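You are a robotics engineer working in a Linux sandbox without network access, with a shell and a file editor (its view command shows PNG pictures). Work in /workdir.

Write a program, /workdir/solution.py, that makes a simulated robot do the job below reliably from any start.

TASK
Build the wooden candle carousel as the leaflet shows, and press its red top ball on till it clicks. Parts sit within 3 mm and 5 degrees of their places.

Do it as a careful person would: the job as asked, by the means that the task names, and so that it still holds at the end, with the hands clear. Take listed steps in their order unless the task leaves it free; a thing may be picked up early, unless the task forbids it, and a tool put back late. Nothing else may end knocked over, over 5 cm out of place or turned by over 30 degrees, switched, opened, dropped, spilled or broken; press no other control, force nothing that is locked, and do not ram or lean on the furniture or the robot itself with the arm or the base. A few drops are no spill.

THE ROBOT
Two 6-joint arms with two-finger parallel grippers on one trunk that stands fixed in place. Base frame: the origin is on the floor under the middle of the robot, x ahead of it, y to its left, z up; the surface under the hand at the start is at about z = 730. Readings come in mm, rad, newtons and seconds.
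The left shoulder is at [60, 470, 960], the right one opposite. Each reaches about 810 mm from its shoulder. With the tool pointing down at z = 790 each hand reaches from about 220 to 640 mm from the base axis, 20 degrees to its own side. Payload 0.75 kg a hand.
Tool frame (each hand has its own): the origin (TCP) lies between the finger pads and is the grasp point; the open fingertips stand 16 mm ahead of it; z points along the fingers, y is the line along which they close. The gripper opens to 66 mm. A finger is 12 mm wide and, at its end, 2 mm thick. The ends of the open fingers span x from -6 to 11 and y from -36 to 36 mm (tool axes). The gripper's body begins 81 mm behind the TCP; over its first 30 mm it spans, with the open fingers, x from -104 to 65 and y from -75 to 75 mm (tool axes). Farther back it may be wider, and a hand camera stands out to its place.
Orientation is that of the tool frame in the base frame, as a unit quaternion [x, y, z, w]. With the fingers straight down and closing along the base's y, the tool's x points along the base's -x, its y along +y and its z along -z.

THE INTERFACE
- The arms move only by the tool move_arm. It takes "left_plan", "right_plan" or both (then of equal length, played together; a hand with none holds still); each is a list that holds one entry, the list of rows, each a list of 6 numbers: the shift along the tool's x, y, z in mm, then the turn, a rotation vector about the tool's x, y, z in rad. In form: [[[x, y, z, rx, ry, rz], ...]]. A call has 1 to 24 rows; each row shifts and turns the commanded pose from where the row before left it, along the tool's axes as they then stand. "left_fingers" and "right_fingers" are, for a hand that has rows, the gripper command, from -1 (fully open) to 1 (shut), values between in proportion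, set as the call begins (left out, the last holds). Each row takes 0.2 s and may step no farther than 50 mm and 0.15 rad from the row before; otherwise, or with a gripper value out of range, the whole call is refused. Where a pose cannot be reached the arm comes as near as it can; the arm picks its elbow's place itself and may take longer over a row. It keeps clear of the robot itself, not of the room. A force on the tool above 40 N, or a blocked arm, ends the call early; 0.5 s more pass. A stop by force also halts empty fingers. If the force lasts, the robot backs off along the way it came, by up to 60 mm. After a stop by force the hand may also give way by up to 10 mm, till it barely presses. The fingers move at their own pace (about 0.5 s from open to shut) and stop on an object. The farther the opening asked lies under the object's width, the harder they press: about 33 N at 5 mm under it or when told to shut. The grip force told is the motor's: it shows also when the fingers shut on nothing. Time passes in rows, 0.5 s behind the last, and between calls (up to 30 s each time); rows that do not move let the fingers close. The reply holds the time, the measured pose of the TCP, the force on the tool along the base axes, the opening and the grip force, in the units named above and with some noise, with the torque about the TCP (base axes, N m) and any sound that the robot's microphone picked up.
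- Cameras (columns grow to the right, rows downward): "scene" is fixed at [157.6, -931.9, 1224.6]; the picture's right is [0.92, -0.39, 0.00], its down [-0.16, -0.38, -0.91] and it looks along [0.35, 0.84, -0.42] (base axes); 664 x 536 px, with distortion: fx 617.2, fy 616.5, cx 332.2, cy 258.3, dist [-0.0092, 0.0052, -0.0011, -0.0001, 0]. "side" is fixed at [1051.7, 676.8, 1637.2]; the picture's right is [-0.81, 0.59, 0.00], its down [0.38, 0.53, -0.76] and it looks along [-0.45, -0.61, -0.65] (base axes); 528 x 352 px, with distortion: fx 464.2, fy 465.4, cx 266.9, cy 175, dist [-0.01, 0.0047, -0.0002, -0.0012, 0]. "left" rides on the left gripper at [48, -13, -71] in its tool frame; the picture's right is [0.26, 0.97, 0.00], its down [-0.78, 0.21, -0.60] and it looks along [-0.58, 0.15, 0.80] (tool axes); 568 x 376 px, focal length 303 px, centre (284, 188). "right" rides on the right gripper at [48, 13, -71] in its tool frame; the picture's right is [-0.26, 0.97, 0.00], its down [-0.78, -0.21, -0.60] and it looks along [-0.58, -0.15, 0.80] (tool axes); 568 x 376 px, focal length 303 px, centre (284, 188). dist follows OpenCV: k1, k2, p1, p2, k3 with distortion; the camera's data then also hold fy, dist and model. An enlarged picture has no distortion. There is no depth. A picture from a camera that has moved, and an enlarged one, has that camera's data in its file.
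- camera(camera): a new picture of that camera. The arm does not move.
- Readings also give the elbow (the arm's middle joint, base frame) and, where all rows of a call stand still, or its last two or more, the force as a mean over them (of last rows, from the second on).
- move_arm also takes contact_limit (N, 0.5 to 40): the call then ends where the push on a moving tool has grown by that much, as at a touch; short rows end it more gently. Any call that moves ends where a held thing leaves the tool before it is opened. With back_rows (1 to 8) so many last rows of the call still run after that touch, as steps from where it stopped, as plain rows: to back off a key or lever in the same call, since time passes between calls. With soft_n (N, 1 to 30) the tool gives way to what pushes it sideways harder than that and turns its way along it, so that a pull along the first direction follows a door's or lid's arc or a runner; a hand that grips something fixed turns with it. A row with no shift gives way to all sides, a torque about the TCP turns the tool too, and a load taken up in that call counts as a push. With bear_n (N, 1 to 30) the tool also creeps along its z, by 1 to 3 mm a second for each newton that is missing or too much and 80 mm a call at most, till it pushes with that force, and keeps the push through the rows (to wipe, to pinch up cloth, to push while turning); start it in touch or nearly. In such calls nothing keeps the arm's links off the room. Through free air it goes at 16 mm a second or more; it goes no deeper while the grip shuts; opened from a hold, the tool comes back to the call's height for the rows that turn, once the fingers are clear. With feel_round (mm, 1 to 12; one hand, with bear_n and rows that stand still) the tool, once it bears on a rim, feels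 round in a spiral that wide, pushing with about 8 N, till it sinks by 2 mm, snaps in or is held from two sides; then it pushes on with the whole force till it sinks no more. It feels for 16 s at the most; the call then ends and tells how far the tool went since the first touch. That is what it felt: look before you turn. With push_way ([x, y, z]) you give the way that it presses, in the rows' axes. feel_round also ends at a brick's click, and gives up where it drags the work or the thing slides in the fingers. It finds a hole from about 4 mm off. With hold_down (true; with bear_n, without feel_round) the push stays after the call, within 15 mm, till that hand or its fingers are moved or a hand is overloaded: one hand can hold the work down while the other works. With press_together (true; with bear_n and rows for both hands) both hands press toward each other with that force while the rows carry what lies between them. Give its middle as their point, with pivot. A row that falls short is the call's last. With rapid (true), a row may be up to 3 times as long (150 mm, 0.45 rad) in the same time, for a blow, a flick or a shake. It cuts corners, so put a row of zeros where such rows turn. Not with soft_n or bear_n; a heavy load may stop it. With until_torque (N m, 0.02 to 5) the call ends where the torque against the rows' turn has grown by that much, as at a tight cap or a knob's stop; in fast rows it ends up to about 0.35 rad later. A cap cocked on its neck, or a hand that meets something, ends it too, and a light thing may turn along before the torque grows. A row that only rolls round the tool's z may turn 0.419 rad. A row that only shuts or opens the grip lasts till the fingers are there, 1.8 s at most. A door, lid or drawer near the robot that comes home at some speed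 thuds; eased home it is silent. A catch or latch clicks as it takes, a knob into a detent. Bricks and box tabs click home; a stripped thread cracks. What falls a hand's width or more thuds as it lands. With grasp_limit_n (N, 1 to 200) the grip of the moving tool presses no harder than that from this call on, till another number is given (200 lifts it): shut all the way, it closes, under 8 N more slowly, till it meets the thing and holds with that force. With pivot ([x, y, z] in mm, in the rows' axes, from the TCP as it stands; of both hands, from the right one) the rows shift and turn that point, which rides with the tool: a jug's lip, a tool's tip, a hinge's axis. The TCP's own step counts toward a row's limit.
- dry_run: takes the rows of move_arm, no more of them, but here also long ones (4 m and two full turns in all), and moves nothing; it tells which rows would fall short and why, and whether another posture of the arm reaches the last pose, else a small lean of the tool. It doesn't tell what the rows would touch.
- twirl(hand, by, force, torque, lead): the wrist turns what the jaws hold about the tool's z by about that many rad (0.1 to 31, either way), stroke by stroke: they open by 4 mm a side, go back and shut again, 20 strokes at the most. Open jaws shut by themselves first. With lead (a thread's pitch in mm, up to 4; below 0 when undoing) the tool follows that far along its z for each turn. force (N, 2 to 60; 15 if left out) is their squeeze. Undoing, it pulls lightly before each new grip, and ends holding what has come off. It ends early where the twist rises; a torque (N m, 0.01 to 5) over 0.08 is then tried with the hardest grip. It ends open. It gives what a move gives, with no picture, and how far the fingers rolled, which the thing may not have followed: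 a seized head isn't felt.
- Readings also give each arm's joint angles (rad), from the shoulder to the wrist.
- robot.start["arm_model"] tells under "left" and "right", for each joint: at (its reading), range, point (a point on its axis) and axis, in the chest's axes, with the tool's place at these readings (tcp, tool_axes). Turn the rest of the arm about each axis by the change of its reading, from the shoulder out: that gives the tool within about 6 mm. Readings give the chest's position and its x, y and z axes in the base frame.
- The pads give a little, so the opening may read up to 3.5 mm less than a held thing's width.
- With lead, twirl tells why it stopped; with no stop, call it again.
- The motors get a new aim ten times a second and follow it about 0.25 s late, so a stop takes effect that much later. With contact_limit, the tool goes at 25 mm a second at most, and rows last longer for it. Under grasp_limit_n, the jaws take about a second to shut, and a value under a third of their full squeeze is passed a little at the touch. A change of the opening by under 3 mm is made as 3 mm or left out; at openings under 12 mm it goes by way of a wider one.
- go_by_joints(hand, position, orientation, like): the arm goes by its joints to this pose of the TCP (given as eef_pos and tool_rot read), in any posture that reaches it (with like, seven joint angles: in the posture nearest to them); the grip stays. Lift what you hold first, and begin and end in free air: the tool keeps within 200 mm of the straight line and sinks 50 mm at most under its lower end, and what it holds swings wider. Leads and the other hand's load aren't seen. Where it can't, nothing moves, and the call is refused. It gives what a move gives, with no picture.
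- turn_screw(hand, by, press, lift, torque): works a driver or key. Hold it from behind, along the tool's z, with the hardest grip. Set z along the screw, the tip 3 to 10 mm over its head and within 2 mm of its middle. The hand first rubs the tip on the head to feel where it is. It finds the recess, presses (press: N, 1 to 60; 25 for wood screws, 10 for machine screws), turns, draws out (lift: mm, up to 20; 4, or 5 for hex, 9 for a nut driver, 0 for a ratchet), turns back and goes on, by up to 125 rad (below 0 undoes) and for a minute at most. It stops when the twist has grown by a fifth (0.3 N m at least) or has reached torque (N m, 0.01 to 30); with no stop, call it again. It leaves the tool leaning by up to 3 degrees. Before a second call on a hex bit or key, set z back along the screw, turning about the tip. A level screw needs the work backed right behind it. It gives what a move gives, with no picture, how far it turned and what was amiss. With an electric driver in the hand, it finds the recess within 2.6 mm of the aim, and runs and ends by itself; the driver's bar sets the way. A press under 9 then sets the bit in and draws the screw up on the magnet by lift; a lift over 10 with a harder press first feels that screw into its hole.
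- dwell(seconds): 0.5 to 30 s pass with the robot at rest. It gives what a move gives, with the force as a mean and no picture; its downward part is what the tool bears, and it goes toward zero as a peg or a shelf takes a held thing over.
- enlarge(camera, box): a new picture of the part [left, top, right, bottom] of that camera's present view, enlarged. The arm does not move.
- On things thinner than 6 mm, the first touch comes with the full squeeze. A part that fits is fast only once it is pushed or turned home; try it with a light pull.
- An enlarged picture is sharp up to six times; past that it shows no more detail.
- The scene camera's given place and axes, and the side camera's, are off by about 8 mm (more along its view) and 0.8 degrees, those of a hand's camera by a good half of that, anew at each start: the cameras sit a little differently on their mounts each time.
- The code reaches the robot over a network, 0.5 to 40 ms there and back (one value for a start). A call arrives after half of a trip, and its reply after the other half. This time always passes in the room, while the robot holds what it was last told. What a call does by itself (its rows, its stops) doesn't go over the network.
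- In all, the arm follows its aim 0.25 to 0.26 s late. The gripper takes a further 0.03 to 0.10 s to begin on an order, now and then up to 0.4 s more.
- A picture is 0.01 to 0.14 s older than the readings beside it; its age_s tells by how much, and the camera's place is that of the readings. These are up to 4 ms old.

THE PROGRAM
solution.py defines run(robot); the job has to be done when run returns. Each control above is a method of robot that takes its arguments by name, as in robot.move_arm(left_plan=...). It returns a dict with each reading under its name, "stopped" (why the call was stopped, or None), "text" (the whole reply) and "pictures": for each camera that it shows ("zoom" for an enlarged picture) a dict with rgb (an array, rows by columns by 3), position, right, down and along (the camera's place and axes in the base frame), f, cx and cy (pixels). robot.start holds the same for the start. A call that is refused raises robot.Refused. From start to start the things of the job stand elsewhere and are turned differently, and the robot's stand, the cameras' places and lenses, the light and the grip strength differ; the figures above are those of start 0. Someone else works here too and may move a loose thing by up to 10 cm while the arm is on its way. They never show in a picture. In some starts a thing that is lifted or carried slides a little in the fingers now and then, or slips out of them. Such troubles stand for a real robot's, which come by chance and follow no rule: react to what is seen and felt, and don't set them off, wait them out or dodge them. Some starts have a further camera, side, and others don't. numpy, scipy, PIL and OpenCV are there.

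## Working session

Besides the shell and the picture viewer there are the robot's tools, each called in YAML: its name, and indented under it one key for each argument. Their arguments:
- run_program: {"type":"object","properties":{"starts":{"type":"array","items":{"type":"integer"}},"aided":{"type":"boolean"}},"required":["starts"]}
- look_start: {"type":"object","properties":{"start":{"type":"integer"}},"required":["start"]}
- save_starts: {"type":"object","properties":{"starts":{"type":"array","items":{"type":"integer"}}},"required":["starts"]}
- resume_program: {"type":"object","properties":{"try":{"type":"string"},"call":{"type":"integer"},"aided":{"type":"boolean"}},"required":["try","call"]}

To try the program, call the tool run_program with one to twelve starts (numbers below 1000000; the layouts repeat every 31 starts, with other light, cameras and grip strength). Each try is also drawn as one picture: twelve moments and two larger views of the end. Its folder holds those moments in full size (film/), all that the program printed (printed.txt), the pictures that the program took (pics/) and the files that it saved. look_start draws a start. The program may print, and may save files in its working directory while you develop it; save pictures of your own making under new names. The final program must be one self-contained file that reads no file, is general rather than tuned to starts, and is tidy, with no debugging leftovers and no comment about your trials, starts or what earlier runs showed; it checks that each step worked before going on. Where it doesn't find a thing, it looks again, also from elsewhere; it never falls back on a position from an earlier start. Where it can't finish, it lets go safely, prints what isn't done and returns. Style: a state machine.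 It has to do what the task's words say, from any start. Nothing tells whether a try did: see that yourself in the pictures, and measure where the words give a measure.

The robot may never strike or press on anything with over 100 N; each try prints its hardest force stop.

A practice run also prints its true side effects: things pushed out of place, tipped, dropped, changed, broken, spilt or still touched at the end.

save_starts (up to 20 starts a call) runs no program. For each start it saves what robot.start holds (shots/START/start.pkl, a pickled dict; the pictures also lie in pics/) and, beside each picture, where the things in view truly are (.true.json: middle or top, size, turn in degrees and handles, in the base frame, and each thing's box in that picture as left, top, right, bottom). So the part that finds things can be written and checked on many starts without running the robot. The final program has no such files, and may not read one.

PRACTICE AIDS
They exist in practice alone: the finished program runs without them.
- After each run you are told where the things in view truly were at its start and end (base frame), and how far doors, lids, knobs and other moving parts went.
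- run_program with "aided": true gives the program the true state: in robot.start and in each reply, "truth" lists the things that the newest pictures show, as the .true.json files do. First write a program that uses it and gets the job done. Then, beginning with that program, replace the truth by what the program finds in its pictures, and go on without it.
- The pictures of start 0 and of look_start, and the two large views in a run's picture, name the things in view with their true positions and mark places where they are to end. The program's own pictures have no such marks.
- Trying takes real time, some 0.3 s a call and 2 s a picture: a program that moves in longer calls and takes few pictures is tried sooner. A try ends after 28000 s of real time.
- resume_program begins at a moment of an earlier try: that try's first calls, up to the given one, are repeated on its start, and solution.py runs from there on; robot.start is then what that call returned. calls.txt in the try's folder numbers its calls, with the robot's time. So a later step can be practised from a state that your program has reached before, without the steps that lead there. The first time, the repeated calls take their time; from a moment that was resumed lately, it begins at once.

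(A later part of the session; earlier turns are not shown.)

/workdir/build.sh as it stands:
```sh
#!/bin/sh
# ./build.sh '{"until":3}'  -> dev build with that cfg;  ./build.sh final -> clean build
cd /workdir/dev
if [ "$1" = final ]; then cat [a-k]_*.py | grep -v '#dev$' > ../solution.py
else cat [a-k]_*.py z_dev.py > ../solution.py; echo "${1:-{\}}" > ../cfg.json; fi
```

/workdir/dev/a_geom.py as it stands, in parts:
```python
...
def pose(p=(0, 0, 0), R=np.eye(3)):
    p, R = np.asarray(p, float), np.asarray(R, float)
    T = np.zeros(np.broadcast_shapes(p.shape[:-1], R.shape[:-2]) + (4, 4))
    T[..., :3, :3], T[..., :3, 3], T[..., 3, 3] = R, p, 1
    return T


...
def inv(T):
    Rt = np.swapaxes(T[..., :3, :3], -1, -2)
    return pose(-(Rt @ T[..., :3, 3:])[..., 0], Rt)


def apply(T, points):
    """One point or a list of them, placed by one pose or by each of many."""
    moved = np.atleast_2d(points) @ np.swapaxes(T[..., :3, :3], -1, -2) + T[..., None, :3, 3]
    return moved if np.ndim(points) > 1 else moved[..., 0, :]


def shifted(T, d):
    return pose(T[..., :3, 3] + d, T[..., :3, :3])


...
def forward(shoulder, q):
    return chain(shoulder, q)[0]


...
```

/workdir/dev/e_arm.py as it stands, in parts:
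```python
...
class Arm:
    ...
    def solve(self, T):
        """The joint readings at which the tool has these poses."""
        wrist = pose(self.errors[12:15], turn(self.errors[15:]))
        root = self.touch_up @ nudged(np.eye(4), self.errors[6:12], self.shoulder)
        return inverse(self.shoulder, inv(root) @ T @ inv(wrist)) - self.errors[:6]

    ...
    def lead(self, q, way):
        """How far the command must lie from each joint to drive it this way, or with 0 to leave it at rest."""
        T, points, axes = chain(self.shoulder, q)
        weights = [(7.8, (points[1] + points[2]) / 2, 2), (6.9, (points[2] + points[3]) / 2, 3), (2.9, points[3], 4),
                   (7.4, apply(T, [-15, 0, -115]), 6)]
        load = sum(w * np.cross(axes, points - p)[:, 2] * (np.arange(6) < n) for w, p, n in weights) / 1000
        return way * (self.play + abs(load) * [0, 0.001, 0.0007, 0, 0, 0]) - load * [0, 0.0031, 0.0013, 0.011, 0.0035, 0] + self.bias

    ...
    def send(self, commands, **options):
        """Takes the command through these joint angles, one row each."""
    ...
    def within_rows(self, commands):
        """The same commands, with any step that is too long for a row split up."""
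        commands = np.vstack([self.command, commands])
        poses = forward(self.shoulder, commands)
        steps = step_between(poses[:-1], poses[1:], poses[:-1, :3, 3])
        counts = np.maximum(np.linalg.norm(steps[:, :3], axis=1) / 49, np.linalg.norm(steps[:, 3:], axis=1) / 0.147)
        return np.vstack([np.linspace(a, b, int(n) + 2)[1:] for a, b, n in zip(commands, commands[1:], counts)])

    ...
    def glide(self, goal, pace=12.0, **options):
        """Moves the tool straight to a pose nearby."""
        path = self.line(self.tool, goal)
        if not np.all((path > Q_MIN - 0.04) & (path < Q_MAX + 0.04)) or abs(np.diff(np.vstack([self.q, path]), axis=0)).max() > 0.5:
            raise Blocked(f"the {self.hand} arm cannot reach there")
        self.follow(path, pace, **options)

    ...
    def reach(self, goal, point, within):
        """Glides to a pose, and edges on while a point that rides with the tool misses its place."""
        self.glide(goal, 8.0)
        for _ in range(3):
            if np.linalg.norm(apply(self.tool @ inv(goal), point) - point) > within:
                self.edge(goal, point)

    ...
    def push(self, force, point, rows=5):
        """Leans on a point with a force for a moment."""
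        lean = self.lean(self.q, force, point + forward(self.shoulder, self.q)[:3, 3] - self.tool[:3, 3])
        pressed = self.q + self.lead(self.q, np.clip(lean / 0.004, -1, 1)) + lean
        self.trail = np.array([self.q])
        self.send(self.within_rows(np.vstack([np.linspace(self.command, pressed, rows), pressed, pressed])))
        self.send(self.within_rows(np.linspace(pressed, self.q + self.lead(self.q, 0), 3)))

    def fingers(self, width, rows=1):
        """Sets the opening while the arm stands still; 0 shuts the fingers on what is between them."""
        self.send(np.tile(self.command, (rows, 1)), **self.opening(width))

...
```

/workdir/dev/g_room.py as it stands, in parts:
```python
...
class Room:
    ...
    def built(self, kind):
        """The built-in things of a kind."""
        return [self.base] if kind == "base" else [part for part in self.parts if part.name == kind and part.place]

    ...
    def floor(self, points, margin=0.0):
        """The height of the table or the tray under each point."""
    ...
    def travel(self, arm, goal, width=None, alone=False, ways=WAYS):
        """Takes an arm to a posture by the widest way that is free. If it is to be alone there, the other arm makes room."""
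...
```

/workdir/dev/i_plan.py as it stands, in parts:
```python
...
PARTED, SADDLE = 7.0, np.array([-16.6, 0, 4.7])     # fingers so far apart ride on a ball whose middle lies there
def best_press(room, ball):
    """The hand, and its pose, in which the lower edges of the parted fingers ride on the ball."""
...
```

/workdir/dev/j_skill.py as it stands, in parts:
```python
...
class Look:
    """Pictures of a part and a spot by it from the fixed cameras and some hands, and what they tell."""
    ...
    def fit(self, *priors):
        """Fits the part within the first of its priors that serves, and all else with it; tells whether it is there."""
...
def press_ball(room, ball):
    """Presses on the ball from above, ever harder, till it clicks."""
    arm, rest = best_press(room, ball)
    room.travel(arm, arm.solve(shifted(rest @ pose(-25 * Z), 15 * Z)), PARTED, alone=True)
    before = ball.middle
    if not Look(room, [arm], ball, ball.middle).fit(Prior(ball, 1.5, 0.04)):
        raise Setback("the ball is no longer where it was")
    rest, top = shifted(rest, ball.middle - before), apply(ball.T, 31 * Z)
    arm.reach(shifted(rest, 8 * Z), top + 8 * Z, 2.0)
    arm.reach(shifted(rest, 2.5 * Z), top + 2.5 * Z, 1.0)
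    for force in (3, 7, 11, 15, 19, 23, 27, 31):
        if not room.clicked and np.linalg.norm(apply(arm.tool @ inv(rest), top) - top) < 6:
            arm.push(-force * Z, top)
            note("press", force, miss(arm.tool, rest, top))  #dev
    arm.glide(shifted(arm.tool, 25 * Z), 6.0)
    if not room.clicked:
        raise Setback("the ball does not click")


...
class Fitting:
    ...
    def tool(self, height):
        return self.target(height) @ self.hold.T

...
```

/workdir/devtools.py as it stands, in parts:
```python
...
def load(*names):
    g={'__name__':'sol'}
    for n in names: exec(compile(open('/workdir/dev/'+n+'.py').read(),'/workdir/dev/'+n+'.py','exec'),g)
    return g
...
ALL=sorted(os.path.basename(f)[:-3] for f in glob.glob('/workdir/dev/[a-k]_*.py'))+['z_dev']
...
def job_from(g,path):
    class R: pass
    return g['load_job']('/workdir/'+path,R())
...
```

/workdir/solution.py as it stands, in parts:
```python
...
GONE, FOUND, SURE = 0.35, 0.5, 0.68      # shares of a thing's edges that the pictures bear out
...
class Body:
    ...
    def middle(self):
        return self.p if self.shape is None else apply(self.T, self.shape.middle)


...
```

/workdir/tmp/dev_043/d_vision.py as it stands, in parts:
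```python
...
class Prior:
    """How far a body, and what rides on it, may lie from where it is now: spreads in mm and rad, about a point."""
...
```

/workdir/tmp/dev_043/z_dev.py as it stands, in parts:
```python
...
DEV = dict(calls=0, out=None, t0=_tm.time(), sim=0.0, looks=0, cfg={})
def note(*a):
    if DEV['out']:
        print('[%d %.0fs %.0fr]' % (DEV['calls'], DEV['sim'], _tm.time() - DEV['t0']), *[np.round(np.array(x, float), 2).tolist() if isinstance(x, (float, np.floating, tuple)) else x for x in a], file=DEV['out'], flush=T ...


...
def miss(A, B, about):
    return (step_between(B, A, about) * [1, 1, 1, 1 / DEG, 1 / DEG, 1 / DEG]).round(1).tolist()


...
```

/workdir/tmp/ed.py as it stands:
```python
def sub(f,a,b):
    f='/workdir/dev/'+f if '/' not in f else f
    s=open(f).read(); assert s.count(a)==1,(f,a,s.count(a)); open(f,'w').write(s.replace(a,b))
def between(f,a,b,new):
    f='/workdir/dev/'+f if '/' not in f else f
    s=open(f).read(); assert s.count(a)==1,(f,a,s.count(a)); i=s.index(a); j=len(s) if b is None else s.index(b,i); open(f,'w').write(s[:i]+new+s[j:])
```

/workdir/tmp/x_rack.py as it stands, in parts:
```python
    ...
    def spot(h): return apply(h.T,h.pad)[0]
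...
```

```bash
cd /workdir; cat > tmp/e48.py <<'EOF'
import sys; sys.path.insert(0,'/workdir/tmp')
from ed import *
between('e_arm.py','    def push(self, force, point, rows=5):','    def fingers(self','''    def push(self, force, point, start=None):
        """Leans on a point with a force for a moment, as from a given pose close by or else from where it is."""
        q = self.q if start is None else self.solve(start)
        lean = q - self.q + self.lean(q, force, point + forward(self.shoulder, self.q)[:3, 3] - self.tool[:3, 3])
        pressed = self.q + self.lead(self.q, np.clip(lean / 0.004, -1, 1)) + lean
        self.trail = np.array([self.q])
        self.send(self.within_rows(np.vstack([np.linspace(self.command, pressed, 5), pressed, pressed])))
        self.send(self.within_rows(np.linspace(pressed, self.q + self.lead(self.q, 0), 3)))

''')
between('j_skill.py','    for force in (3, 7, 11,','    arm.glide(shifted(arm.tool, 25 * Z), 6.0)','''    for force in (3, 7, 11, 15, 19, 23, 27, 31, 34):
        drift = apply(arm.tool @ inv(rest), top) - top
        if not room.clicked and np.linalg.norm(drift) < 6:
            arm.push(-force * Z, top, shifted(rest, drift[2] * Z))
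            note("press", force, miss(arm.tool, rest, top))  #dev
''')
EOF
./py tmp/e48.py; grep -n 'push(' dev/[a-k]*.py
cat > tmp/x60.py <<'EOF'
ball=room.built('ball')[0]
press_ball(room,ball) if False else None
DEV['cfg']['forces']=True
for rep in range(2):
    arm, rest = best_press(room, ball)
    room.travel(arm, arm.solve(shifted(rest @ pose(-25 * Z), 15 * Z)), PARTED, alone=True)
    before = ball.middle
    Look(room, [arm], ball, ball.middle).fit(Prior(ball, 1.5, 0.04))
    rest, top = shifted(rest, ball.middle - before), apply(ball.T, 31 * Z)
    arm.reach(shifted(rest, 8 * Z), top + 8 * Z, 2.0)
    arm.reach(shifted(rest, 2.5 * Z), top + 2.5 * Z, 1.0)
    for force in (3, 7, 11, 15, 19, 23, 27, 31, 34):
        drift = apply(arm.tool @ inv(rest), top) - top
        if np.linalg.norm(drift) < 6:
            arm.push(-force * Z, top, shifted(rest, drift[2] * Z))
            note("press", force, miss(arm.tool, rest, top))
    arm.glide(shifted(arm.tool, 25 * Z), 6.0)
    Look(room, [arm], ball, ball.middle).fit(Prior(ball, 1.5, 0.04)); note('ball',ball.p-room.base.p)
EOF
./build.sh '{"resume":"runs/047_start48/ck1813_press.pkl","script":"tmp/x60.py"}'
```

```text
dev/e_arm.py:304:    def push(self, force, point, start=None):
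dev/j_skill.py:256:            arm.push(-force * Z, top, shifted(rest, drift[2] * Z))
dev/j_skill.py:353:            self.arm.push(-self.pushes.pop(0) * Z, self.foot(self.height))
```

resume_program:
  try: "047_start48"
  call: 1813

```text
start 48: the program ran to its end; ended at 2035 s after 27 calls; force stops 1, the hardest at 40 N; side effects: cc ball is still touched; picture: runs/048_start48/film.png
truly, at the start (base frame, mm): carousel base middle [535.0, 0.0, 744.0], turned -90.0 degrees; carousel turntable middle [605.0, -327.0, 829.0], turned -90.0 degrees; little fir tree middle [560.0, 207.0, 767.0], turned -90.0 degrees; turned post middle [470.0, -172.0, 811.0], turned -90.0 degrees; small red candle middle [405.0, -172.0, 773.0], turned -90.0 degrees; little fir tree middle [560.0, 152.0, 767.0], turned -90.0 degrees; turned post middle [470.0, -252.0, 811.0], turned -90.0 degrees; small red candle middle [405.0, -252.0, 773.0], turned -90.0 degrees; little fir tree middle [620.0, 180.0, 767.0], turned -90.0 degrees; turned post middle [470.0, -332.0, 811.0], turned -90.0 degrees; small red candle middle [405.0, -332.0, 773.0], turned -90.0 degrees; three-armed top frame middle [592.0, -200.0, 751.0], turned -90.0 degrees; vane hub middle [364.0, 121.0, 746.0], turned 121.0 degrees; wooden vane middle [400.0, 310.0, 756.0], turned -90.0 degrees; wooden vane middle [446.0, 310.0, 756.0], turned -90.0 degrees; wooden vane middle [492.0, 310.0, 756.0], turned -90.0 degrees
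truly, at the end (base frame, mm): carousel base middle [535.0, 0.0, 744.0], turned -90.0 degrees; carousel turntable middle [534.0, 0.0, 839.0], turned 150.0 degrees; little fir tree middle [547.0, -23.0, 795.0], turned 46.0 degrees; turned post middle [506.0, 50.0, 821.0], turned -180.0 degrees; small red candle middle [572.0, 65.0, 781.0], turned -125.0 degrees; little fir tree middle [548.0, 22.0, 795.0], turned 118.0 degrees; turned post middle [506.0, -50.0, 821.0], turned -136.0 degrees; small red candle middle [573.0, -64.0, 781.0], turned 85.0 degrees; little fir tree middle [508.0, 0.0, 795.0], turned -119.0 degrees; turned post middle [593.0, 1.0, 821.0], turned -139.0 degrees; small red candle middle [460.0, 0.0, 781.0], turned 132.0 degrees; three-armed top frame middle [549.0, 0.0, 888.0], turned -89.0 degrees; vane hub middle [533.0, 0.0, 911.0], turned 150.0 degrees; wooden vane middle [477.0, 32.0, 919.0], turned 150.0 degrees; wooden vane middle [533.0, 64.0, 920.0], turned 90.0 degrees; wooden vane middle [589.0, 32.0, 920.0], turned 30.0 degrees
crashed
```

```bash
cd /workdir; V='crept' ./lg 048_start48 1813 70
```

```text
1813 press plan 2.6
1814 force [7.1 -1.6 7.1] 34.3
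1815 force [2.7 2.5 -3.6] 7.9
1816 force [-9.0 -11.2 -1.2] 7.9
1817 force [-9.4 -15.9 0.1] 7.9
1823 look ball 0.89 sc0.83/282 si0.90/196 ri0.87/92 ri0.98/192 low 0.77/411 hub sd [0.29 0.36 0.2]
1824 force [-11.0 -15.8 1.2] 7.9
1825 force [3.0 2.7 4.9] 7.9
1826 force [2.2 4.0 -0.9] 7.9
1827 force [6.0 8.4 0.1] 7.9
1828 force [-1.6 1.2 7.3] 7.9
1829 force [2.7 5.3 0.4] 7.9
1829 press 3 [0.8 -0.4 1.2 -0.5 -0.2 0.1]
1830 force [3.8 4.8 11.9] 6.9
1831 force [2.9 5.3 0.6] 6.9
1831 press 7 [1.7 -1.1 1.9 0.1 -0.2 -0.1]
1832 force [6.2 8.9 15.9] 7.3
1833 force [-0.3 -1.0 -1.2] 6.9
1833 press 11 [0.8 -1.7 0.0 -0.6 -0.2 0.0]
1834 force [0.2 -1.2 20.2] 7.6
1835 force [2.3 2.3 -0.2] 6.9
1835 press 15 [0.4 -1.6 0.2 -0.5 -0.1 -0.0]
1836 said right ['heard: snap']
1836 force [0.8 0.9 23.0] 7.3
1837 force [0.8 2.6 -0.1] 6.9
1837 press 19 [0.2 -1.6 -1.1 0.2 -0.0 -0.2]
1838 force [3.5 6.4 29.0] 7.3
1839 force [-5.4 -10.2 -1.8] 6.9
1839 press 23 [-0.5 -1.6 -0.9 -0.2 0.2 -0.1]
1840 said right ['stops so far: 1 the hardest at 40 N' 'stopped in row 7 (right hand): the force on the tool passed its limit at 40 N (the readings are from after the sto
1840 force [-2.0 -2.7 -1.0] 7.3
Traceback (most recent call last):
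  File "solution.py" line 2735 in run
    if cfg.get('script'): exec(open('/workdir/' + cfg['script']).read() dict(globals() job=job room=job.room robot=robot))
                          ~~~~^^^^^^^^^^^^^^^^^^^^^^^^^^^^^^^^^^^^^^^^^^^^^^^^^^^^^^^^^^^^^^^^^^^^^^^^^^^^^^^^^^^^^^^^^^^^^^^^
  File "<string>" line 15 in <module>
  File "solution.py" line 1072 in push
    self.send(self.within_rows(np.vstack([np.linspace(self.command pressed 5) pressed pressed])))
    ~~~~~~~~~^^^^^^^^^^^^^^^^^^^^^^^^^^^^^^^^^^^^^^^^^^^^^^^^^^^^^^^^^^^^^^^^^^^^^^^^^^^^^^^^^^^^^^^^
  File "solution.py" line 981 in send
    raise Stopped(f"the {self.hand} arm stopped: {reply['stopped'] or 'out of reach'}" self)
<run_path>.Stopped: the right arm stopped: stopped in row 7 (right hand): the force on the tool passed its limit at 40 N (the readings are from after the stop); the comma
1840 end base [541.5 11.7 730.0] tilt 0.0 head -0.0
1840 end turntable [0.2 -0.1 17.8] tilt 0.0 head -60.7
1840 end post [-29.4 50.0 18.7] tilt 0.3 head -90.0
1840 end post [-29.1 -50.6 18.6] tilt 0.0 head -45.3
1840 end post [57.9 0.1 18.6] tilt 0.1 head -46.0
1840 end vane [-15.6 9.0 191.0] tilt 3.8 head 149.6
1840 end vane [-0.3 17.7 191.1] tilt 3.9 head 89.3
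1840 end vane [15.2 9.1 191.1] tilt 4.0 head 29.3
1840 end vane [-15.6 -8.8 191.0] tilt 3.9 head -150.3
1840 end vane [14.8 -8.9 191.1] tilt 4.0 head -30.3
1840 end tree [13.1 22.2 35.7] tilt 0.1 head -151.3
1840 end tree [12.3 -22.7 35.6] tilt 0.1 head 135.0
1840 end tree [-26.2 0.6 35.7] tilt 0.1 head -29.1
1840 end candle [37.3 64.4 15.9] tilt 0.1 head -34.6
1840 end candle [37.7 -65.7 16.2] tilt 1.1 head 174.6
1840 end candle [-75.3 0.0 16.1] tilt 0.2 head -143.6
1840 end ball [-0.1 0.3 191.6] tilt 1.2 head 89.0
1840 end vane [-0.3 -17.9 191.0] tilt 3.9 head -90.4
1840 end hub [-0.4 0.0 172.3] tilt 0.3 head 29.3
1840 end frame [0.2 -0.0 153.2] tilt 0.1 head 0.2
```

```bash
cd /workdir; cat > tmp/e49.py <<'EOF'
import sys; sys.path.insert(0,'/workdir/tmp')
from ed import *
sub('j_skill.py','(3, 7, 11, 15, 19, 23, 27, 31, 34)','(3, 7, 11, 15, 19, 23, 27, 31)')
sub('j_skill.py','''            arm.push(-force * Z, top, shifted(rest, drift[2] * Z))
''','''            with suppress(Stopped):
                arm.push(-force * Z, top, shifted(rest, drift[2] * Z))
''')
EOF
./py tmp/e49.py; grep -n '^FOUND\|^SURE\|^GONE\|FOUND, \|SURE, ' dev/d_vision.py; grep 'stray\|missing' runs/047_start42/log.txt | cut -c1-140 | head -40; grep 'look ball' runs/047_start62/log.txt | cut -c1-170
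```

```text
5:GONE, FOUND, SURE = 0.35, 0.5, 0.68      # shares of a thing's edges that the pictures bear out
[77 80s 126r]    stray turntable [656.0, -276.0, 744.0] 0.91 [679.0, -282.0, 821.0] 0.0
[77 80s 139r]    stray vane [556.0, 412.0, 736.0] 0.91 [556.0, 412.0, 735.0] 0.11
[77 80s 145r]    stray vane [592.0, 388.0, 744.0] 0.9 [556.0, 412.0, 734.0] 0.11
[77 80s 149r]    stray vane [536.0, 428.0, 736.0] 0.93 [556.0, 412.0, 735.0] 0.1
[77 80s 154r]    stray vane [584.0, 412.0, 752.0] 0.94 [556.0, 412.0, 735.0] 0.1
[77 80s 157r]    stray vane [700.0, -300.0, 752.0] 0.0 [686.0, -329.0, 752.0] 0.0
[77 80s 161r]    stray vane [296.0, 172.0, 736.0] 0.43 [290.0, 204.0, 730.0] 0.38
[77 80s 166r]    stray vane [564.0, 388.0, 736.0] 0.92 [556.0, 412.0, 735.0] 0.1
[77 80s 167r]    stray tree [620.0, 156.0, 752.0] 0.86 [618.0, 155.0, 767.0] 0.0
[77 80s 168r]    stray tree [308.0, 196.0, 752.0] 0.86 [308.0, 195.0, 759.0] 0.0
[77 80s 170r]    stray tree [308.0, 356.0, 744.0] 0.89 [308.0, 357.0, 759.0] 0.0
[77 80s 172r]    stray hub [336.0, 128.0, 752.0] 0.81 [329.0, 134.0, 747.0] 0.0
[77 80s 174r]    stray ball [368.0, 220.0, 752.0] 0.94 [367.0, 218.0, 749.0] 0.0
[77 80s 174r] missing ['vane']
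[117 165s 267r]    stray vane [592.0, 392.0, 744.0] 0.91 [556.0, 412.0, 735.0] 0.1
[117 165s 274r]    stray vane [560.0, 412.0, 744.0] 0.89 [556.0, 412.0, 735.0] 0.1
[117 165s 281r]    stray vane [532.0, 428.0, 736.0] 0.91 [556.0, 412.0, 735.0] 0.1
[117 165s 289r]    stray vane [568.0, 384.0, 744.0] 0.91 [556.0, 412.0, 735.0] 0.1
[117 165s 296r]    stray vane [608.0, 412.0, 736.0] 0.47 [567.0, 416.0, 727.0] 0.28
[117 165s 304r]    stray vane [584.0, 420.0, 744.0] 0.87 [556.0, 412.0, 735.0] 0.1
[117 165s 311r]    stray vane [508.0, 436.0, 736.0] 0.89 [556.0, 412.0, 735.0] 0.1
[117 165s 311r] missing ['vane']
[159 256s 400r]    stray vane [592.0, 392.0, 744.0] 0.91 [556.0, 412.0, 735.0] 0.1
[159 256s 409r]    stray vane [564.0, 408.0, 744.0] 0.89 [556.0, 412.0, 735.0] 0.1
[159 256s 417r]    stray vane [528.0, 432.0, 736.0] 0.89 [556.0, 412.0, 735.0] 0.09
[159 256s 424r]    stray vane [568.0, 380.0, 752.0] 0.66 [555.0, 412.0, 739.0] 0.03
[159 256s 431r]    stray vane [600.0, 416.0, 736.0] 0.61 [557.0, 412.0, 731.0] 0.26
[159 256s 438r]    stray vane [556.0, 432.0, 736.0] 0.89 [556.0, 412.0, 735.0] 0.1
[159 256s 446r]    stray vane [536.0, 408.0, 744.0] 0.9 [556.0, 412.0, 735.0] 0.1
[159 256s 446r] missing []
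[453 608s 872r]    stray tree [292.0, 276.0, 744.0] 0.75 [295.0, 282.0, 739.0] 0.0
[453 608s 873r]    stray tree [308.0, 296.0, 736.0] 0.74 [295.0, 282.0, 739.0] 0.0
[453 608s 874r]    stray tree [268.0, 268.0, 736.0] 0.74 [295.0, 282.0, 739.0] 0.0
[453 608s 875r]    stray tree [280.0, 332.0, 768.0] 0.19 [286.0, 331.0, 763.0] 0.0
[453 608s 875r]    stray tree [272.0, 364.0, 784.0] 0.2 [270.0, 358.0, 784.0] 0.0
[453 608s 876r]    stray tree [276.0, 296.0, 744.0] 0.6 [295.0, 282.0, 740.0] 0.0
[453 608s 877r]    stray tree [300.0, 252.0, 744.0] 0.29 [296.0, 275.0, 750.0] 0.01
[453 608s 877r] missing []
[1783 2018s 3227r] look ball 0.87 sc0.87/426 si0.96/216 ri0.84/256 ri0.84/424 low 0.85/3300 rack tray sd [0.29, 0.33, 0.14]
[1791 2026s 3237r] look ball 0.68 sc0.90/285 ri0.62/327 ri0.57/369 low 0.89/1668 rack tray sd [0.39, 0.46, 0.18]
[1801 2041s 3258r] look ball 0.81 si0.95/176 ri0.79/317 ri0.71/388 le0.86/116 le0.85/328 low 0.79/913 vane sd [0.35, 0.36, 0.15]
[1815 2051s 3272r] look ball 0.75 si0.86/168 ri0.73/313 ri0.69/384 le0.93/112 le0.75/304 low 0.80/364 post sd [0.34, 0.35, 0.16]
[1823 2057s 3288r] look ball 0.64 ri0.66/267 ri0.55/317 le0.63/76 le0.74/202 low 0.71/426 vane sd [0.52, 0.57, 0.25]
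[1830 2061s 3306r] look ball 0.66 ri0.61/257 ri0.70/307 le0.56/72 le0.73/190 low 0.71/400 vane sd [0.51, 0.54, 0.25]
[1839 2070s 3323r] look ball 0.79 si0.88/228 le0.82/112 le0.80/299 ri0.80/220 ri0.71/383 low 0.75/364 post sd [0.31, 0.31, 0.14]
[1845 2080s 3330r] look ball 0.83 ri0.82/44 ri0.84/78 low 0.76/500 rack tray sd [0.59, 1.0, 1.25]
```

```bash
cd /workdir; ls runs/047_start42/look16[6-9]* runs/047_start42/look17[0-2]*; grep -n 'plan vane' runs/047_start42/log.txt | tail -4; cat > tmp/t51.py <<'EOF'
import json
for t in json.load(open('shots/11/pics/000_scene.true.json')) if isinstance(json.load(open('shots/11/pics/000_scene.true.json')),list) else []:
    if 'vane' in t['name']: print(t)
EOF
./py tmp/t51.py | cut -c1-170
```

```text
runs/047_start42/look1667.jpg
runs/047_start42/look1679.jpg
runs/047_start42/look1687.jpg
runs/047_start42/look1698.jpg
runs/047_start42/look1705.jpg
runs/047_start42/look1717.jpg
runs/047_start42/look1729.jpg
1070:[1570 1890s 3108r] plan vane 3.61 left -38 0.0
1134:[1659 1982s 3257r] plan vane 6.61 left -15 -120.0
1146:[1679 2013s 3302r] plan vane 5.9 left -15 -60.0
1157:[1698 2040s 3341r] plan vane 3.87 left -15 0.0
```

```bash
cd /workdir; grep -A12 '^\[1698 .*plan vane' runs/047_start42/log.txt | cut -c1-160; ./py - <<'EOF'
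from devtools import *
g=load(*ALL);globals().update({k:v for k,v in g.items() if k[0]!='_' and k not in('load','sheet','draw')})
for f in sorted(glob.glob('runs/047_start42/lk17[01]*.pkl'))[:2]:
    job=job_from(g,f);room=job.room
    for p in room.parts:
        if p.name=='vane' and not p.place: s=apply(p.T,p.shape.skin);print(f,p.T.round(2),s[:,2].min(),(s[:,2]-room.floor(s)).min(),room.furniture['rack tray'].p)
EOF
```

```text
[1698 2040s 3341r] plan vane 3.87 left -15 0.0
[1698 2040s 3341r] ===== fetch
[1701 2055s 3349r]    crept 0 0.66
[1705 2055s 3351r] look vane 0.88 sc0.95/816 si0.80/436 le0.85/407 le0.87/681 low 0.38/669 leaflet sd [0.35, 0.33, 0.19]
[1710 2061s 3355r] at grasp [0.7, 0.3, 1.3, 0.6, 0.1, -0.4]
[1711 2063s 3356r] width 10.9 of 12.2
[1713 2065s 3358r]    crept 0 0.31
[1717 2065s 3361r] look vane 0.91 sc0.92/478 si0.90/419 le0.90/425 le0.93/438 low 0.86/3740 rack tray sd [0.38, 0.34, 0.22]
[1718 2067s 3362r] ===== carry
[1718 2067s 3362r] carry 1.0 1.0 None
[1718 2067s 3362r] ===== fit
[1722 2081s 3375r]    crept 0 1.25
[1723 2082s 3376r]    crept 1 0.26
runs/047_start42/lk1701.pkl [[  0.87   0.49   0.02 514.67]
 [ -0.49   0.85   0.22 433.66]
 [  0.09  -0.2    0.98 731.53]
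 [  0.     0.     0.     1.  ]] 719.9406808769131 -10.05931912308688 [477.3  249.26 729.99]
runs/047_start42/lk1713.pkl [[  0.86   0.51  -0.   516.18]
 [ -0.49   0.83   0.26 436.3 ]
 [  0.13  -0.22   0.97 742.83]
 [  0.     0.     0.     1.  ]] 731.0879624593639 1.0879624593638937 [477.37 249.68 729.99]
```

View /workdir/runs/047_start42/look1705.jpg

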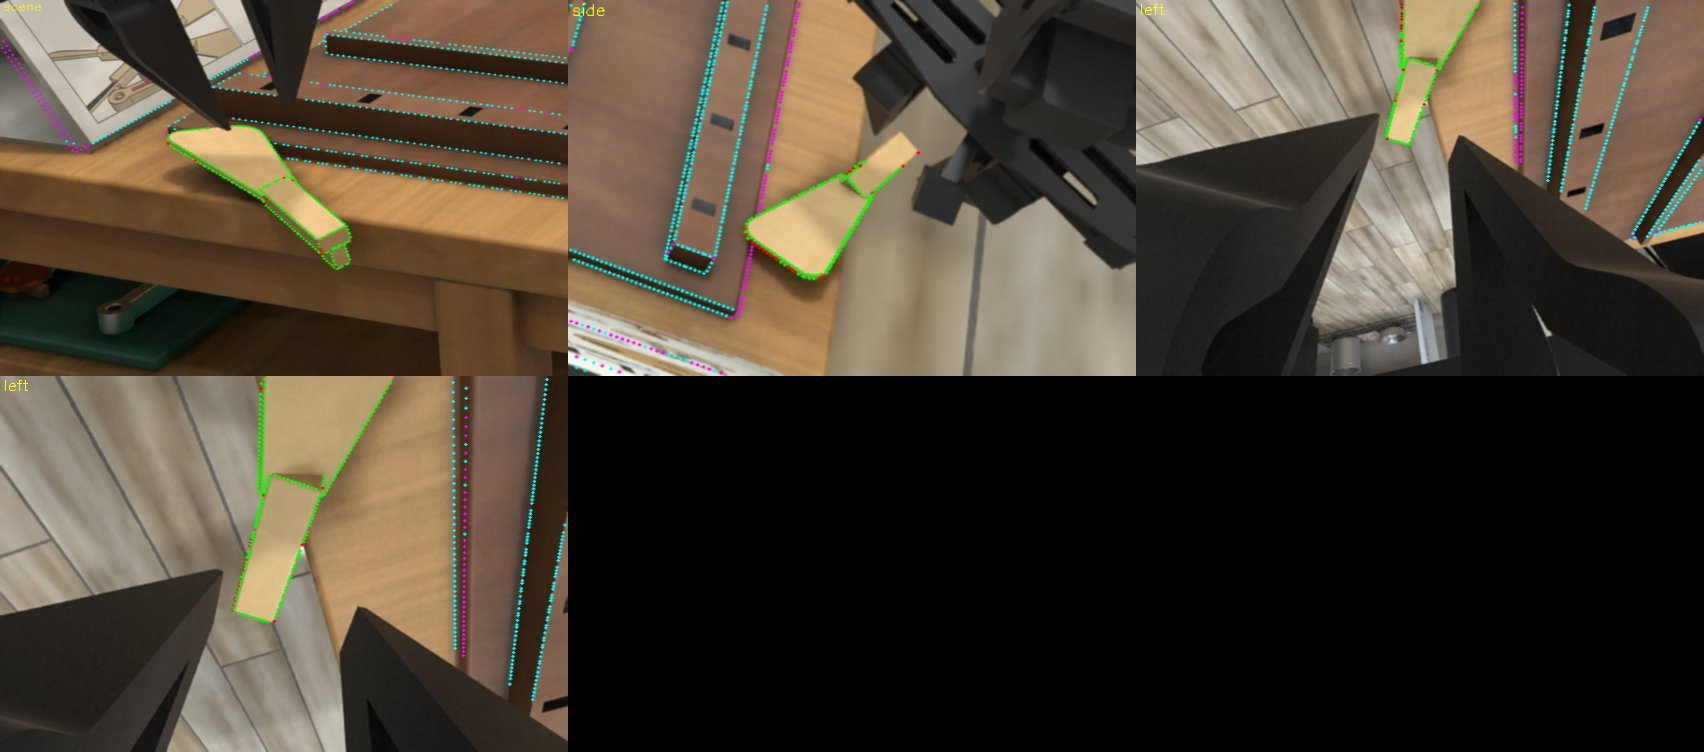

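```bash
cd /workdir; cat > tmp/e50.py <<'EOF'
import sys; sys.path.insert(0,'/workdir/tmp')
from ed import *
between('h_search.py','''                note("   stray"''','''                    found.append((worth, part))''','''                sunk = np.mean(skin[:, 2] < self.room.floor(skin) - 3)      # a little of it may hang over the table's edge
                note("   stray", kind, spot.round().tolist(), fit, part.middle.round().tolist(), sunk)  #dev
                if fit > enough and sunk < 0.05 + max(fit - SURE, 0):
''')
EOF
./py tmp/e50.py; ./build.sh '{}'; python3 -m py_compile solution.py; cat cfg.json; rm -rf tmp/dev_049; cp -r dev tmp/dev_049; df -h /workdir | tail -1
```

```text
{}
/dev/vda        252G   15G   67G  18% /
```

run_program:
  starts: [22,23,24,25,26,27]

```text
start 22: the program ran to its end; ended at 2074 s after 1719 calls; force stops 0; side effects: none; picture: runs/049_start22/film.png
truly, at the start (base frame, mm): carousel base middle [485.0, -200.0, 744.0], turned -90.0 degrees; carousel turntable middle [555.0, -527.0, 829.0], turned -90.0 degrees; little fir tree middle [510.0, 7.0, 767.0], turned -90.0 degrees; turned post middle [420.0, -372.0, 811.0], turned -90.0 degrees; small red candle middle [355.0, -372.0, 773.0], turned -90.0 degrees; little fir tree middle [510.0, -48.0, 767.0], turned -90.0 degrees; turned post middle [420.0, -452.0, 811.0], turned -90.0 degrees; small red candle middle [355.0, -452.0, 773.0], turned -90.0 degrees; little fir tree middle [570.0, -20.0, 767.0], turned -90.0 degrees; turned post middle [420.0, -532.0, 811.0], turned -90.0 degrees; small red candle middle [355.0, -532.0, 773.0], turned -90.0 degrees; three-armed top frame middle [542.0, -400.0, 751.0], turned -90.0 degrees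; vane hub middle [370.0, -20.0, 747.0], turned -90.0 degrees; wooden vane middle [350.0, 110.0, 756.0], turned -90.0 degrees; wooden vane middle [396.0, 110.0, 756.0], turned -90.0 degrees; wooden vane middle [442.0, 110.0, 756.0], turned -90.0 degrees
truly, at the end (base frame, mm): carousel base middle [486.0, -200.0, 744.0], turned -90.0 degrees; carousel turntable middle [486.0, -200.0, 838.0], turned 149.0 degrees; little fir tree middle [499.0, -178.0, 795.0], turned 138.0 degrees; turned post middle [457.0, -149.0, 820.0], turned 45.0 degrees; small red candle middle [523.0, -264.0, 781.0], turned -121.0 degrees; little fir tree middle [460.0, -199.0, 795.0], turned -106.0 degrees; turned post middle [457.0, -250.0, 820.0], turned -122.0 degrees; small red candle middle [411.0, -200.0, 781.0], turned 91.0 degrees; little fir tree middle [499.0, -223.0, 795.0], turned 15.0 degrees; turned post middle [544.0, -200.0, 820.0], turned -90.0 degrees; small red candle middle [523.0, -135.0, 781.0], turned 134.0 degrees; three-armed top frame middle [501.0, -200.0, 888.0], turned -90.0 degrees; vane hub middle [486.0, -200.0, 911.0], turned 149.0 degrees; wooden vane middle [541.0, -234.0, 920.0], turned -31.0 degrees; wooden vane middle [487.0, -135.0, 920.0], turned 89.0 degrees; wooden vane middle [484.0, -265.0, 920.0], turned -91.0 degrees
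The carousel is built, and its top ball has clicked on.

start 23: the program ran to its end; ended at 2445 s after 2078 calls; force stops 0; side effects: none; picture: runs/049_start23/film.png
truly, at the start (base frame, mm): carousel base middle [485.0, -100.0, 744.0], turned -90.0 degrees; carousel turntable middle [555.0, -427.0, 829.0], turned -90.0 degrees; little fir tree middle [522.0, 295.0, 759.0], turned 130.0 degrees; turned post middle [420.0, -272.0, 811.0], turned -90.0 degrees; small red candle middle [355.0, -272.0, 773.0], turned -90.0 degrees; little fir tree middle [510.0, 52.0, 767.0], turned -90.0 degrees; turned post middle [420.0, -352.0, 811.0], turned -90.0 degrees; small red candle middle [355.0, -352.0, 773.0], turned -90.0 degrees; little fir tree middle [606.0, 73.0, 767.0], turned -59.0 degrees; turned post middle [420.0, -432.0, 811.0], turned -90.0 degrees; small red candle middle [355.0, -432.0, 773.0], turned -90.0 degrees; three-armed top frame middle [542.0, -300.0, 751.0], turned -90.0 degrees; vane hub middle [310.0, 64.0, 746.0], turned -176.0 degrees; wooden vane middle [350.0, 210.0, 756.0], turned -90.0 degrees; wooden vane middle [396.0, 210.0, 756.0], turned -90.0 degrees; wooden vane middle [442.0, 210.0, 756.0], turned -90.0 degrees
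truly, at the end (base frame, mm): carousel base middle [487.0, -100.0, 744.0], turned -90.0 degrees; carousel turntable middle [487.0, -100.0, 838.0], turned 150.0 degrees; little fir tree middle [461.0, -100.0, 795.0], turned -172.0 degrees; turned post middle [458.0, -49.0, 820.0], turned 104.0 degrees; small red candle middle [525.0, -35.0, 781.0], turned 47.0 degrees; little fir tree middle [500.0, -77.0, 795.0], turned 119.0 degrees; turned post middle [457.0, -150.0, 820.0], turned -120.0 degrees; small red candle middle [412.0, -99.0, 781.0], turned 75.0 degrees; little fir tree middle [500.0, -122.0, 795.0], turned 121.0 degrees; turned post middle [545.0, -100.0, 820.0], turned -120.0 degrees; small red candle middle [524.0, -164.0, 781.0], turned -118.0 degrees; three-armed top frame middle [501.0, -100.0, 888.0], turned -90.0 degrees; vane hub middle [487.0, -100.0, 911.0], turned 31.0 degrees; wooden vane middle [543.0, -131.0, 920.0], turned -29.0 degrees; wooden vane middle [542.0, -67.0, 920.0], turned 31.0 degrees; wooden vane middle [488.0, -164.0, 920.0], turned -89.0 degrees
The carousel is built, and its top ball has clicked on.

start 24: the program ran to its end; ended at 2102 s after 1881 calls; force stops 0; side effects: none; picture: runs/049_start24/film.png
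truly, at the start (base frame, mm): carousel base middle [535.0, -150.0, 744.0], turned -90.0 degrees; carousel turntable middle [605.0, -477.0, 829.0], turned -90.0 degrees; little fir tree middle [356.0, 87.0, 759.0], turned -22.0 degrees; turned post middle [470.0, -322.0, 811.0], turned -90.0 degrees; small red candle middle [405.0, -322.0, 773.0], turned -90.0 degrees; little fir tree middle [560.0, 2.0, 767.0], turned -90.0 degrees; turned post middle [470.0, -402.0, 811.0], turned -90.0 degrees; small red candle middle [405.0, -402.0, 773.0], turned -90.0 degrees; little fir tree middle [662.0, 252.0, 759.0], turned -94.0 degrees; turned post middle [470.0, -482.0, 811.0], turned -90.0 degrees; small red candle middle [405.0, -482.0, 773.0], turned -90.0 degrees; three-armed top frame middle [592.0, -350.0, 751.0], turned -90.0 degrees; vane hub middle [372.0, 11.0, 747.0], turned -12.0 degrees; wooden vane middle [400.0, 160.0, 756.0], turned -90.0 degrees; wooden vane middle [446.0, 160.0, 756.0], turned -90.0 degrees; wooden vane middle [492.0, 160.0, 756.0], turned -90.0 degrees
truly, at the end (base frame, mm): carousel base middle [535.0, -150.0, 744.0], turned -90.0 degrees; carousel turntable middle [535.0, -150.0, 838.0], turned 29.0 degrees; little fir tree middle [548.0, -173.0, 795.0], turned 88.0 degrees; turned post middle [506.0, -200.0, 820.0], turned -45.0 degrees; small red candle middle [461.0, -150.0, 781.0], turned 135.0 degrees; little fir tree middle [549.0, -128.0, 795.0], turned 117.0 degrees; turned post middle [506.0, -100.0, 820.0], turned 134.0 degrees; small red candle middle [572.0, -215.0, 781.0], turned -158.0 degrees; little fir tree middle [509.0, -150.0, 795.0], turned -169.0 degrees; turned post middle [593.0, -150.0, 821.0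], turned -91.0 degrees; small red candle middle [573.0, -86.0, 781.0], turned -44.0 degrees; three-armed top frame middle [550.0, -150.0, 888.0], turned -90.0 degrees; vane hub middle [535.0, -150.0, 911.0], turned -89.0 degrees; wooden vane middle [479.0, -183.0, 920.0], turned -149.0 degrees; wooden vane middle [534.0, -86.0, 920.0], turned 91.0 degrees; wooden vane middle [591.0, -118.0, 920.0], turned 31.0 degrees
The carousel is built, and its top ball has clicked on.

start 25: the program ran to its end; ended at 2266 s after 1871 calls; force stops 0; side effects: none; picture: runs/049_start25/film.png
truly, at the start (base frame, mm): carousel base middle [535.0, 0.0, 744.0], turned -90.0 degrees; carousel turntable middle [607.0, -323.0, 829.0], turned -89.0 degrees; little fir tree middle [560.0, 207.0, 767.0], turned -90.0 degrees; turned post middle [469.0, -171.0, 811.0], turned -89.0 degrees; small red candle middle [404.0, -172.0, 773.0], turned -89.0 degrees; little fir tree middle [560.0, 152.0, 767.0], turned -90.0 degrees; turned post middle [470.0, -251.0, 811.0], turned -89.0 degrees; small red candle middle [405.0, -252.0, 773.0], turned -89.0 degrees; little fir tree middle [668.0, 407.0, 759.0], turned 87.0 degrees; turned post middle [472.0, -331.0, 811.0], turned -89.0 degrees; small red candle middle [407.0, -332.0, 773.0], turned -89.0 degrees; three-armed top frame middle [591.0, -196.0, 751.0], turned -89.0 degrees; vane hub middle [358.0, 136.0, 745.0], turned -140.0 degrees; wooden vane middle [381.0, 270.0, 749.0], turned 73.0 degrees; wooden vane middle [545.0, 394.0, 738.0], turned 169.0 degrees; wooden vane middle [492.0, 311.0, 756.0], turned -90.0 degrees
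truly, at the end (base frame, mm): carousel base middle [536.0, 1.0, 744.0], turned -90.0 degrees; carousel turntable middle [535.0, 1.0, 838.0], turned 151.0 degrees; little fir tree middle [509.0, 1.0, 795.0], turned -132.0 degrees; turned post middle [507.0, 51.0, 820.0], turned 179.0 degrees; small red candle middle [573.0, -64.0, 781.0], turned 42.0 degrees; little fir tree middle [548.0, 24.0, 795.0], turned 118.0 degrees; turned post middle [507.0, -49.0, 820.0], turned -135.0 degrees; small red candle middle [461.0, 1.0, 781.0], turned 60.0 degrees; little fir tree middle [549.0, -21.0, 795.0], turned -74.0 degrees; turned post middle [594.0, 1.0, 820.0], turned -108.0 degrees; small red candle middle [573.0, 65.0, 781.0], turned -128.0 degrees; three-armed top frame middle [550.0, 1.0, 888.0], turned -90.0 degrees; vane hub middle [536.0, 1.0, 911.0], turned 151.0 degrees; wooden vane middle [537.0, -64.0, 920.0], turned -89.0 degrees; wooden vane middle [535.0, 66.0, 920.0], turned 91.0 degrees; wooden vane middle [592.0, -31.0, 920.0], turned -29.0 degrees
The carousel is built, and its top ball has clicked on.

start 26: the program ran to its end; ended at 2211 s after 1905 calls; force stops 0; side effects: none; picture: runs/049_start26/film.png
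truly, at the start (base frame, mm): carousel base middle [485.0, -100.0, 744.0], turned -90.0 degrees; carousel turntable middle [555.0, -427.0, 829.0], turned -90.0 degrees; little fir tree middle [430.0, 297.0, 759.0], turned -106.0 degrees; turned post middle [420.0, -272.0, 811.0], turned -90.0 degrees; small red candle middle [355.0, -272.0, 773.0], turned -90.0 degrees; little fir tree middle [510.0, 52.0, 767.0], turned -90.0 degrees; turned post middle [420.0, -352.0, 811.0], turned -90.0 degrees; small red candle middle [355.0, -352.0, 773.0], turned -90.0 degrees; little fir tree middle [570.0, 80.0, 767.0], turned -90.0 degrees; turned post middle [420.0, -432.0, 811.0], turned -90.0 degrees; small red candle middle [355.0, -432.0, 773.0], turned -90.0 degrees; three-armed top frame middle [542.0, -300.0, 751.0], turned -90.0 degrees; vane hub middle [370.0, 80.0, 747.0], turned -90.0 degrees; wooden vane middle [335.0, 235.0, 756.0], turned -78.0 degrees; wooden vane middle [396.0, 210.0, 756.0], turned -90.0 degrees; wooden vane middle [442.0, 210.0, 756.0], turned -90.0 degrees
truly, at the end (base frame, mm): carousel base middle [485.0, -101.0, 744.0], turned -90.0 degrees; carousel turntable middle [485.0, -101.0, 838.0], turned -92.0 degrees; little fir tree middle [498.0, -78.0, 795.0], turned -78.0 degrees; turned post middle [456.0, -50.0, 820.0], turned 90.0 degrees; small red candle middle [522.0, -165.0, 781.0], turned 80.0 degrees; little fir tree middle [497.0, -123.0, 795.0], turned -7.0 degrees; turned post middle [456.0, -151.0, 820.0], turned -121.0 degrees; small red candle middle [410.0, -101.0, 781.0], turned 91.0 degrees; little fir tree middle [459.0, -100.0, 795.0], turned -122.0 degrees; turned post middle [543.0, -101.0, 820.0],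 turned -121.0 degrees; small red candle middle [523.0, -35.0, 781.0], turned -126.0 degrees; three-armed top frame middle [499.0, -101.0, 888.0], turned -90.0 degrees; vane hub middle [485.0, -101.0, 911.0], turned 90.0 degrees; wooden vane middle [429.0, -68.0, 920.0], turned 150.0 degrees; wooden vane middle [541.0, -133.0, 920.0], turned -30.0 degrees; wooden vane middle [541.0, -68.0, 920.0], turned 30.0 degrees
The carousel is built, and its top ball has clicked on.

start 27: the program ran to its end; ended at 2275 s after 1972 calls; force stops 0; side effects: none; picture: runs/049_start27/film.png
truly, at the start (base frame, mm): carousel base middle [535.0, -50.0, 744.0], turned -90.0 degrees; carousel turntable middle [724.0, -349.0, 820.0], turned 30.0 degrees; little fir tree middle [564.0, 155.0, 767.0], turned -92.0 degrees; turned post middle [470.0, -222.0, 811.0], turned -90.0 degrees; small red candle middle [405.0, -222.0, 773.0], turned -90.0 degrees; little fir tree middle [562.0, 100.0, 767.0], turned -92.0 degrees; turned post middle [470.0, -302.0, 811.0], turned -90.0 degrees; small red candle middle [405.0, -302.0, 773.0], turned -90.0 degrees; little fir tree middle [623.0, 127.0, 767.0], turned -92.0 degrees; turned post middle [470.0, -382.0, 811.0], turned -90.0 degrees; small red candle middle [405.0, -382.0, 773.0], turned -90.0 degrees; three-armed top frame middle [592.0, -250.0, 751.0], turned -90.0 degrees; vane hub middle [375.0, 87.0, 747.0], turned -5.0 degrees; wooden vane middle [379.0, 214.0, 742.0], turned -57.0 degrees; wooden vane middle [453.0, 262.0, 756.0], turned -92.0 degrees; wooden vane middle [499.0, 261.0, 756.0], turned -92.0 degrees
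truly, at the end (base frame, mm): carousel base middle [535.0, -50.0, 744.0], turned -91.0 degrees; carousel turntable middle [535.0, -50.0, 838.0], turned -91.0 degrees; little fir tree middle [548.0, -28.0, 795.0], turned 114.0 degrees; turned post middle [507.0, 1.0, 820.0], turned 164.0 degrees; small red candle middle [460.0, -48.0, 781.0], turned -37.0 degrees; little fir tree middle [547.0, -73.0, 795.0], turned 73.0 degrees; turned post middle [505.0, -100.0, 821.0], turned -121.0 degrees; small red candle middle [572.0, -116.0, 781.0], turned -162.0 degrees; little fir tree middle [509.0, -49.0, 795.0], turned -137.0 degrees; turned post middle [593.0, -51.0, 820.0], turned -121.0 degrees; small red candle middle [574.0, 14.0, 781.0], turned -131.0 degrees; three-armed top frame middle [549.0, -50.0, 888.0], turned -91.0 degrees; vane hub middle [535.0, -50.0, 911.0], turned 149.0 degrees; wooden vane middle [478.0, -82.0, 920.0], turned -151.0 degrees; wooden vane middle [590.0, -83.0, 920.0], turned -31.0 degrees; wooden vane middle [591.0, -18.0, 920.0], turned 29.0 degrees
The carousel is built, and its top ball has clicked on.
```

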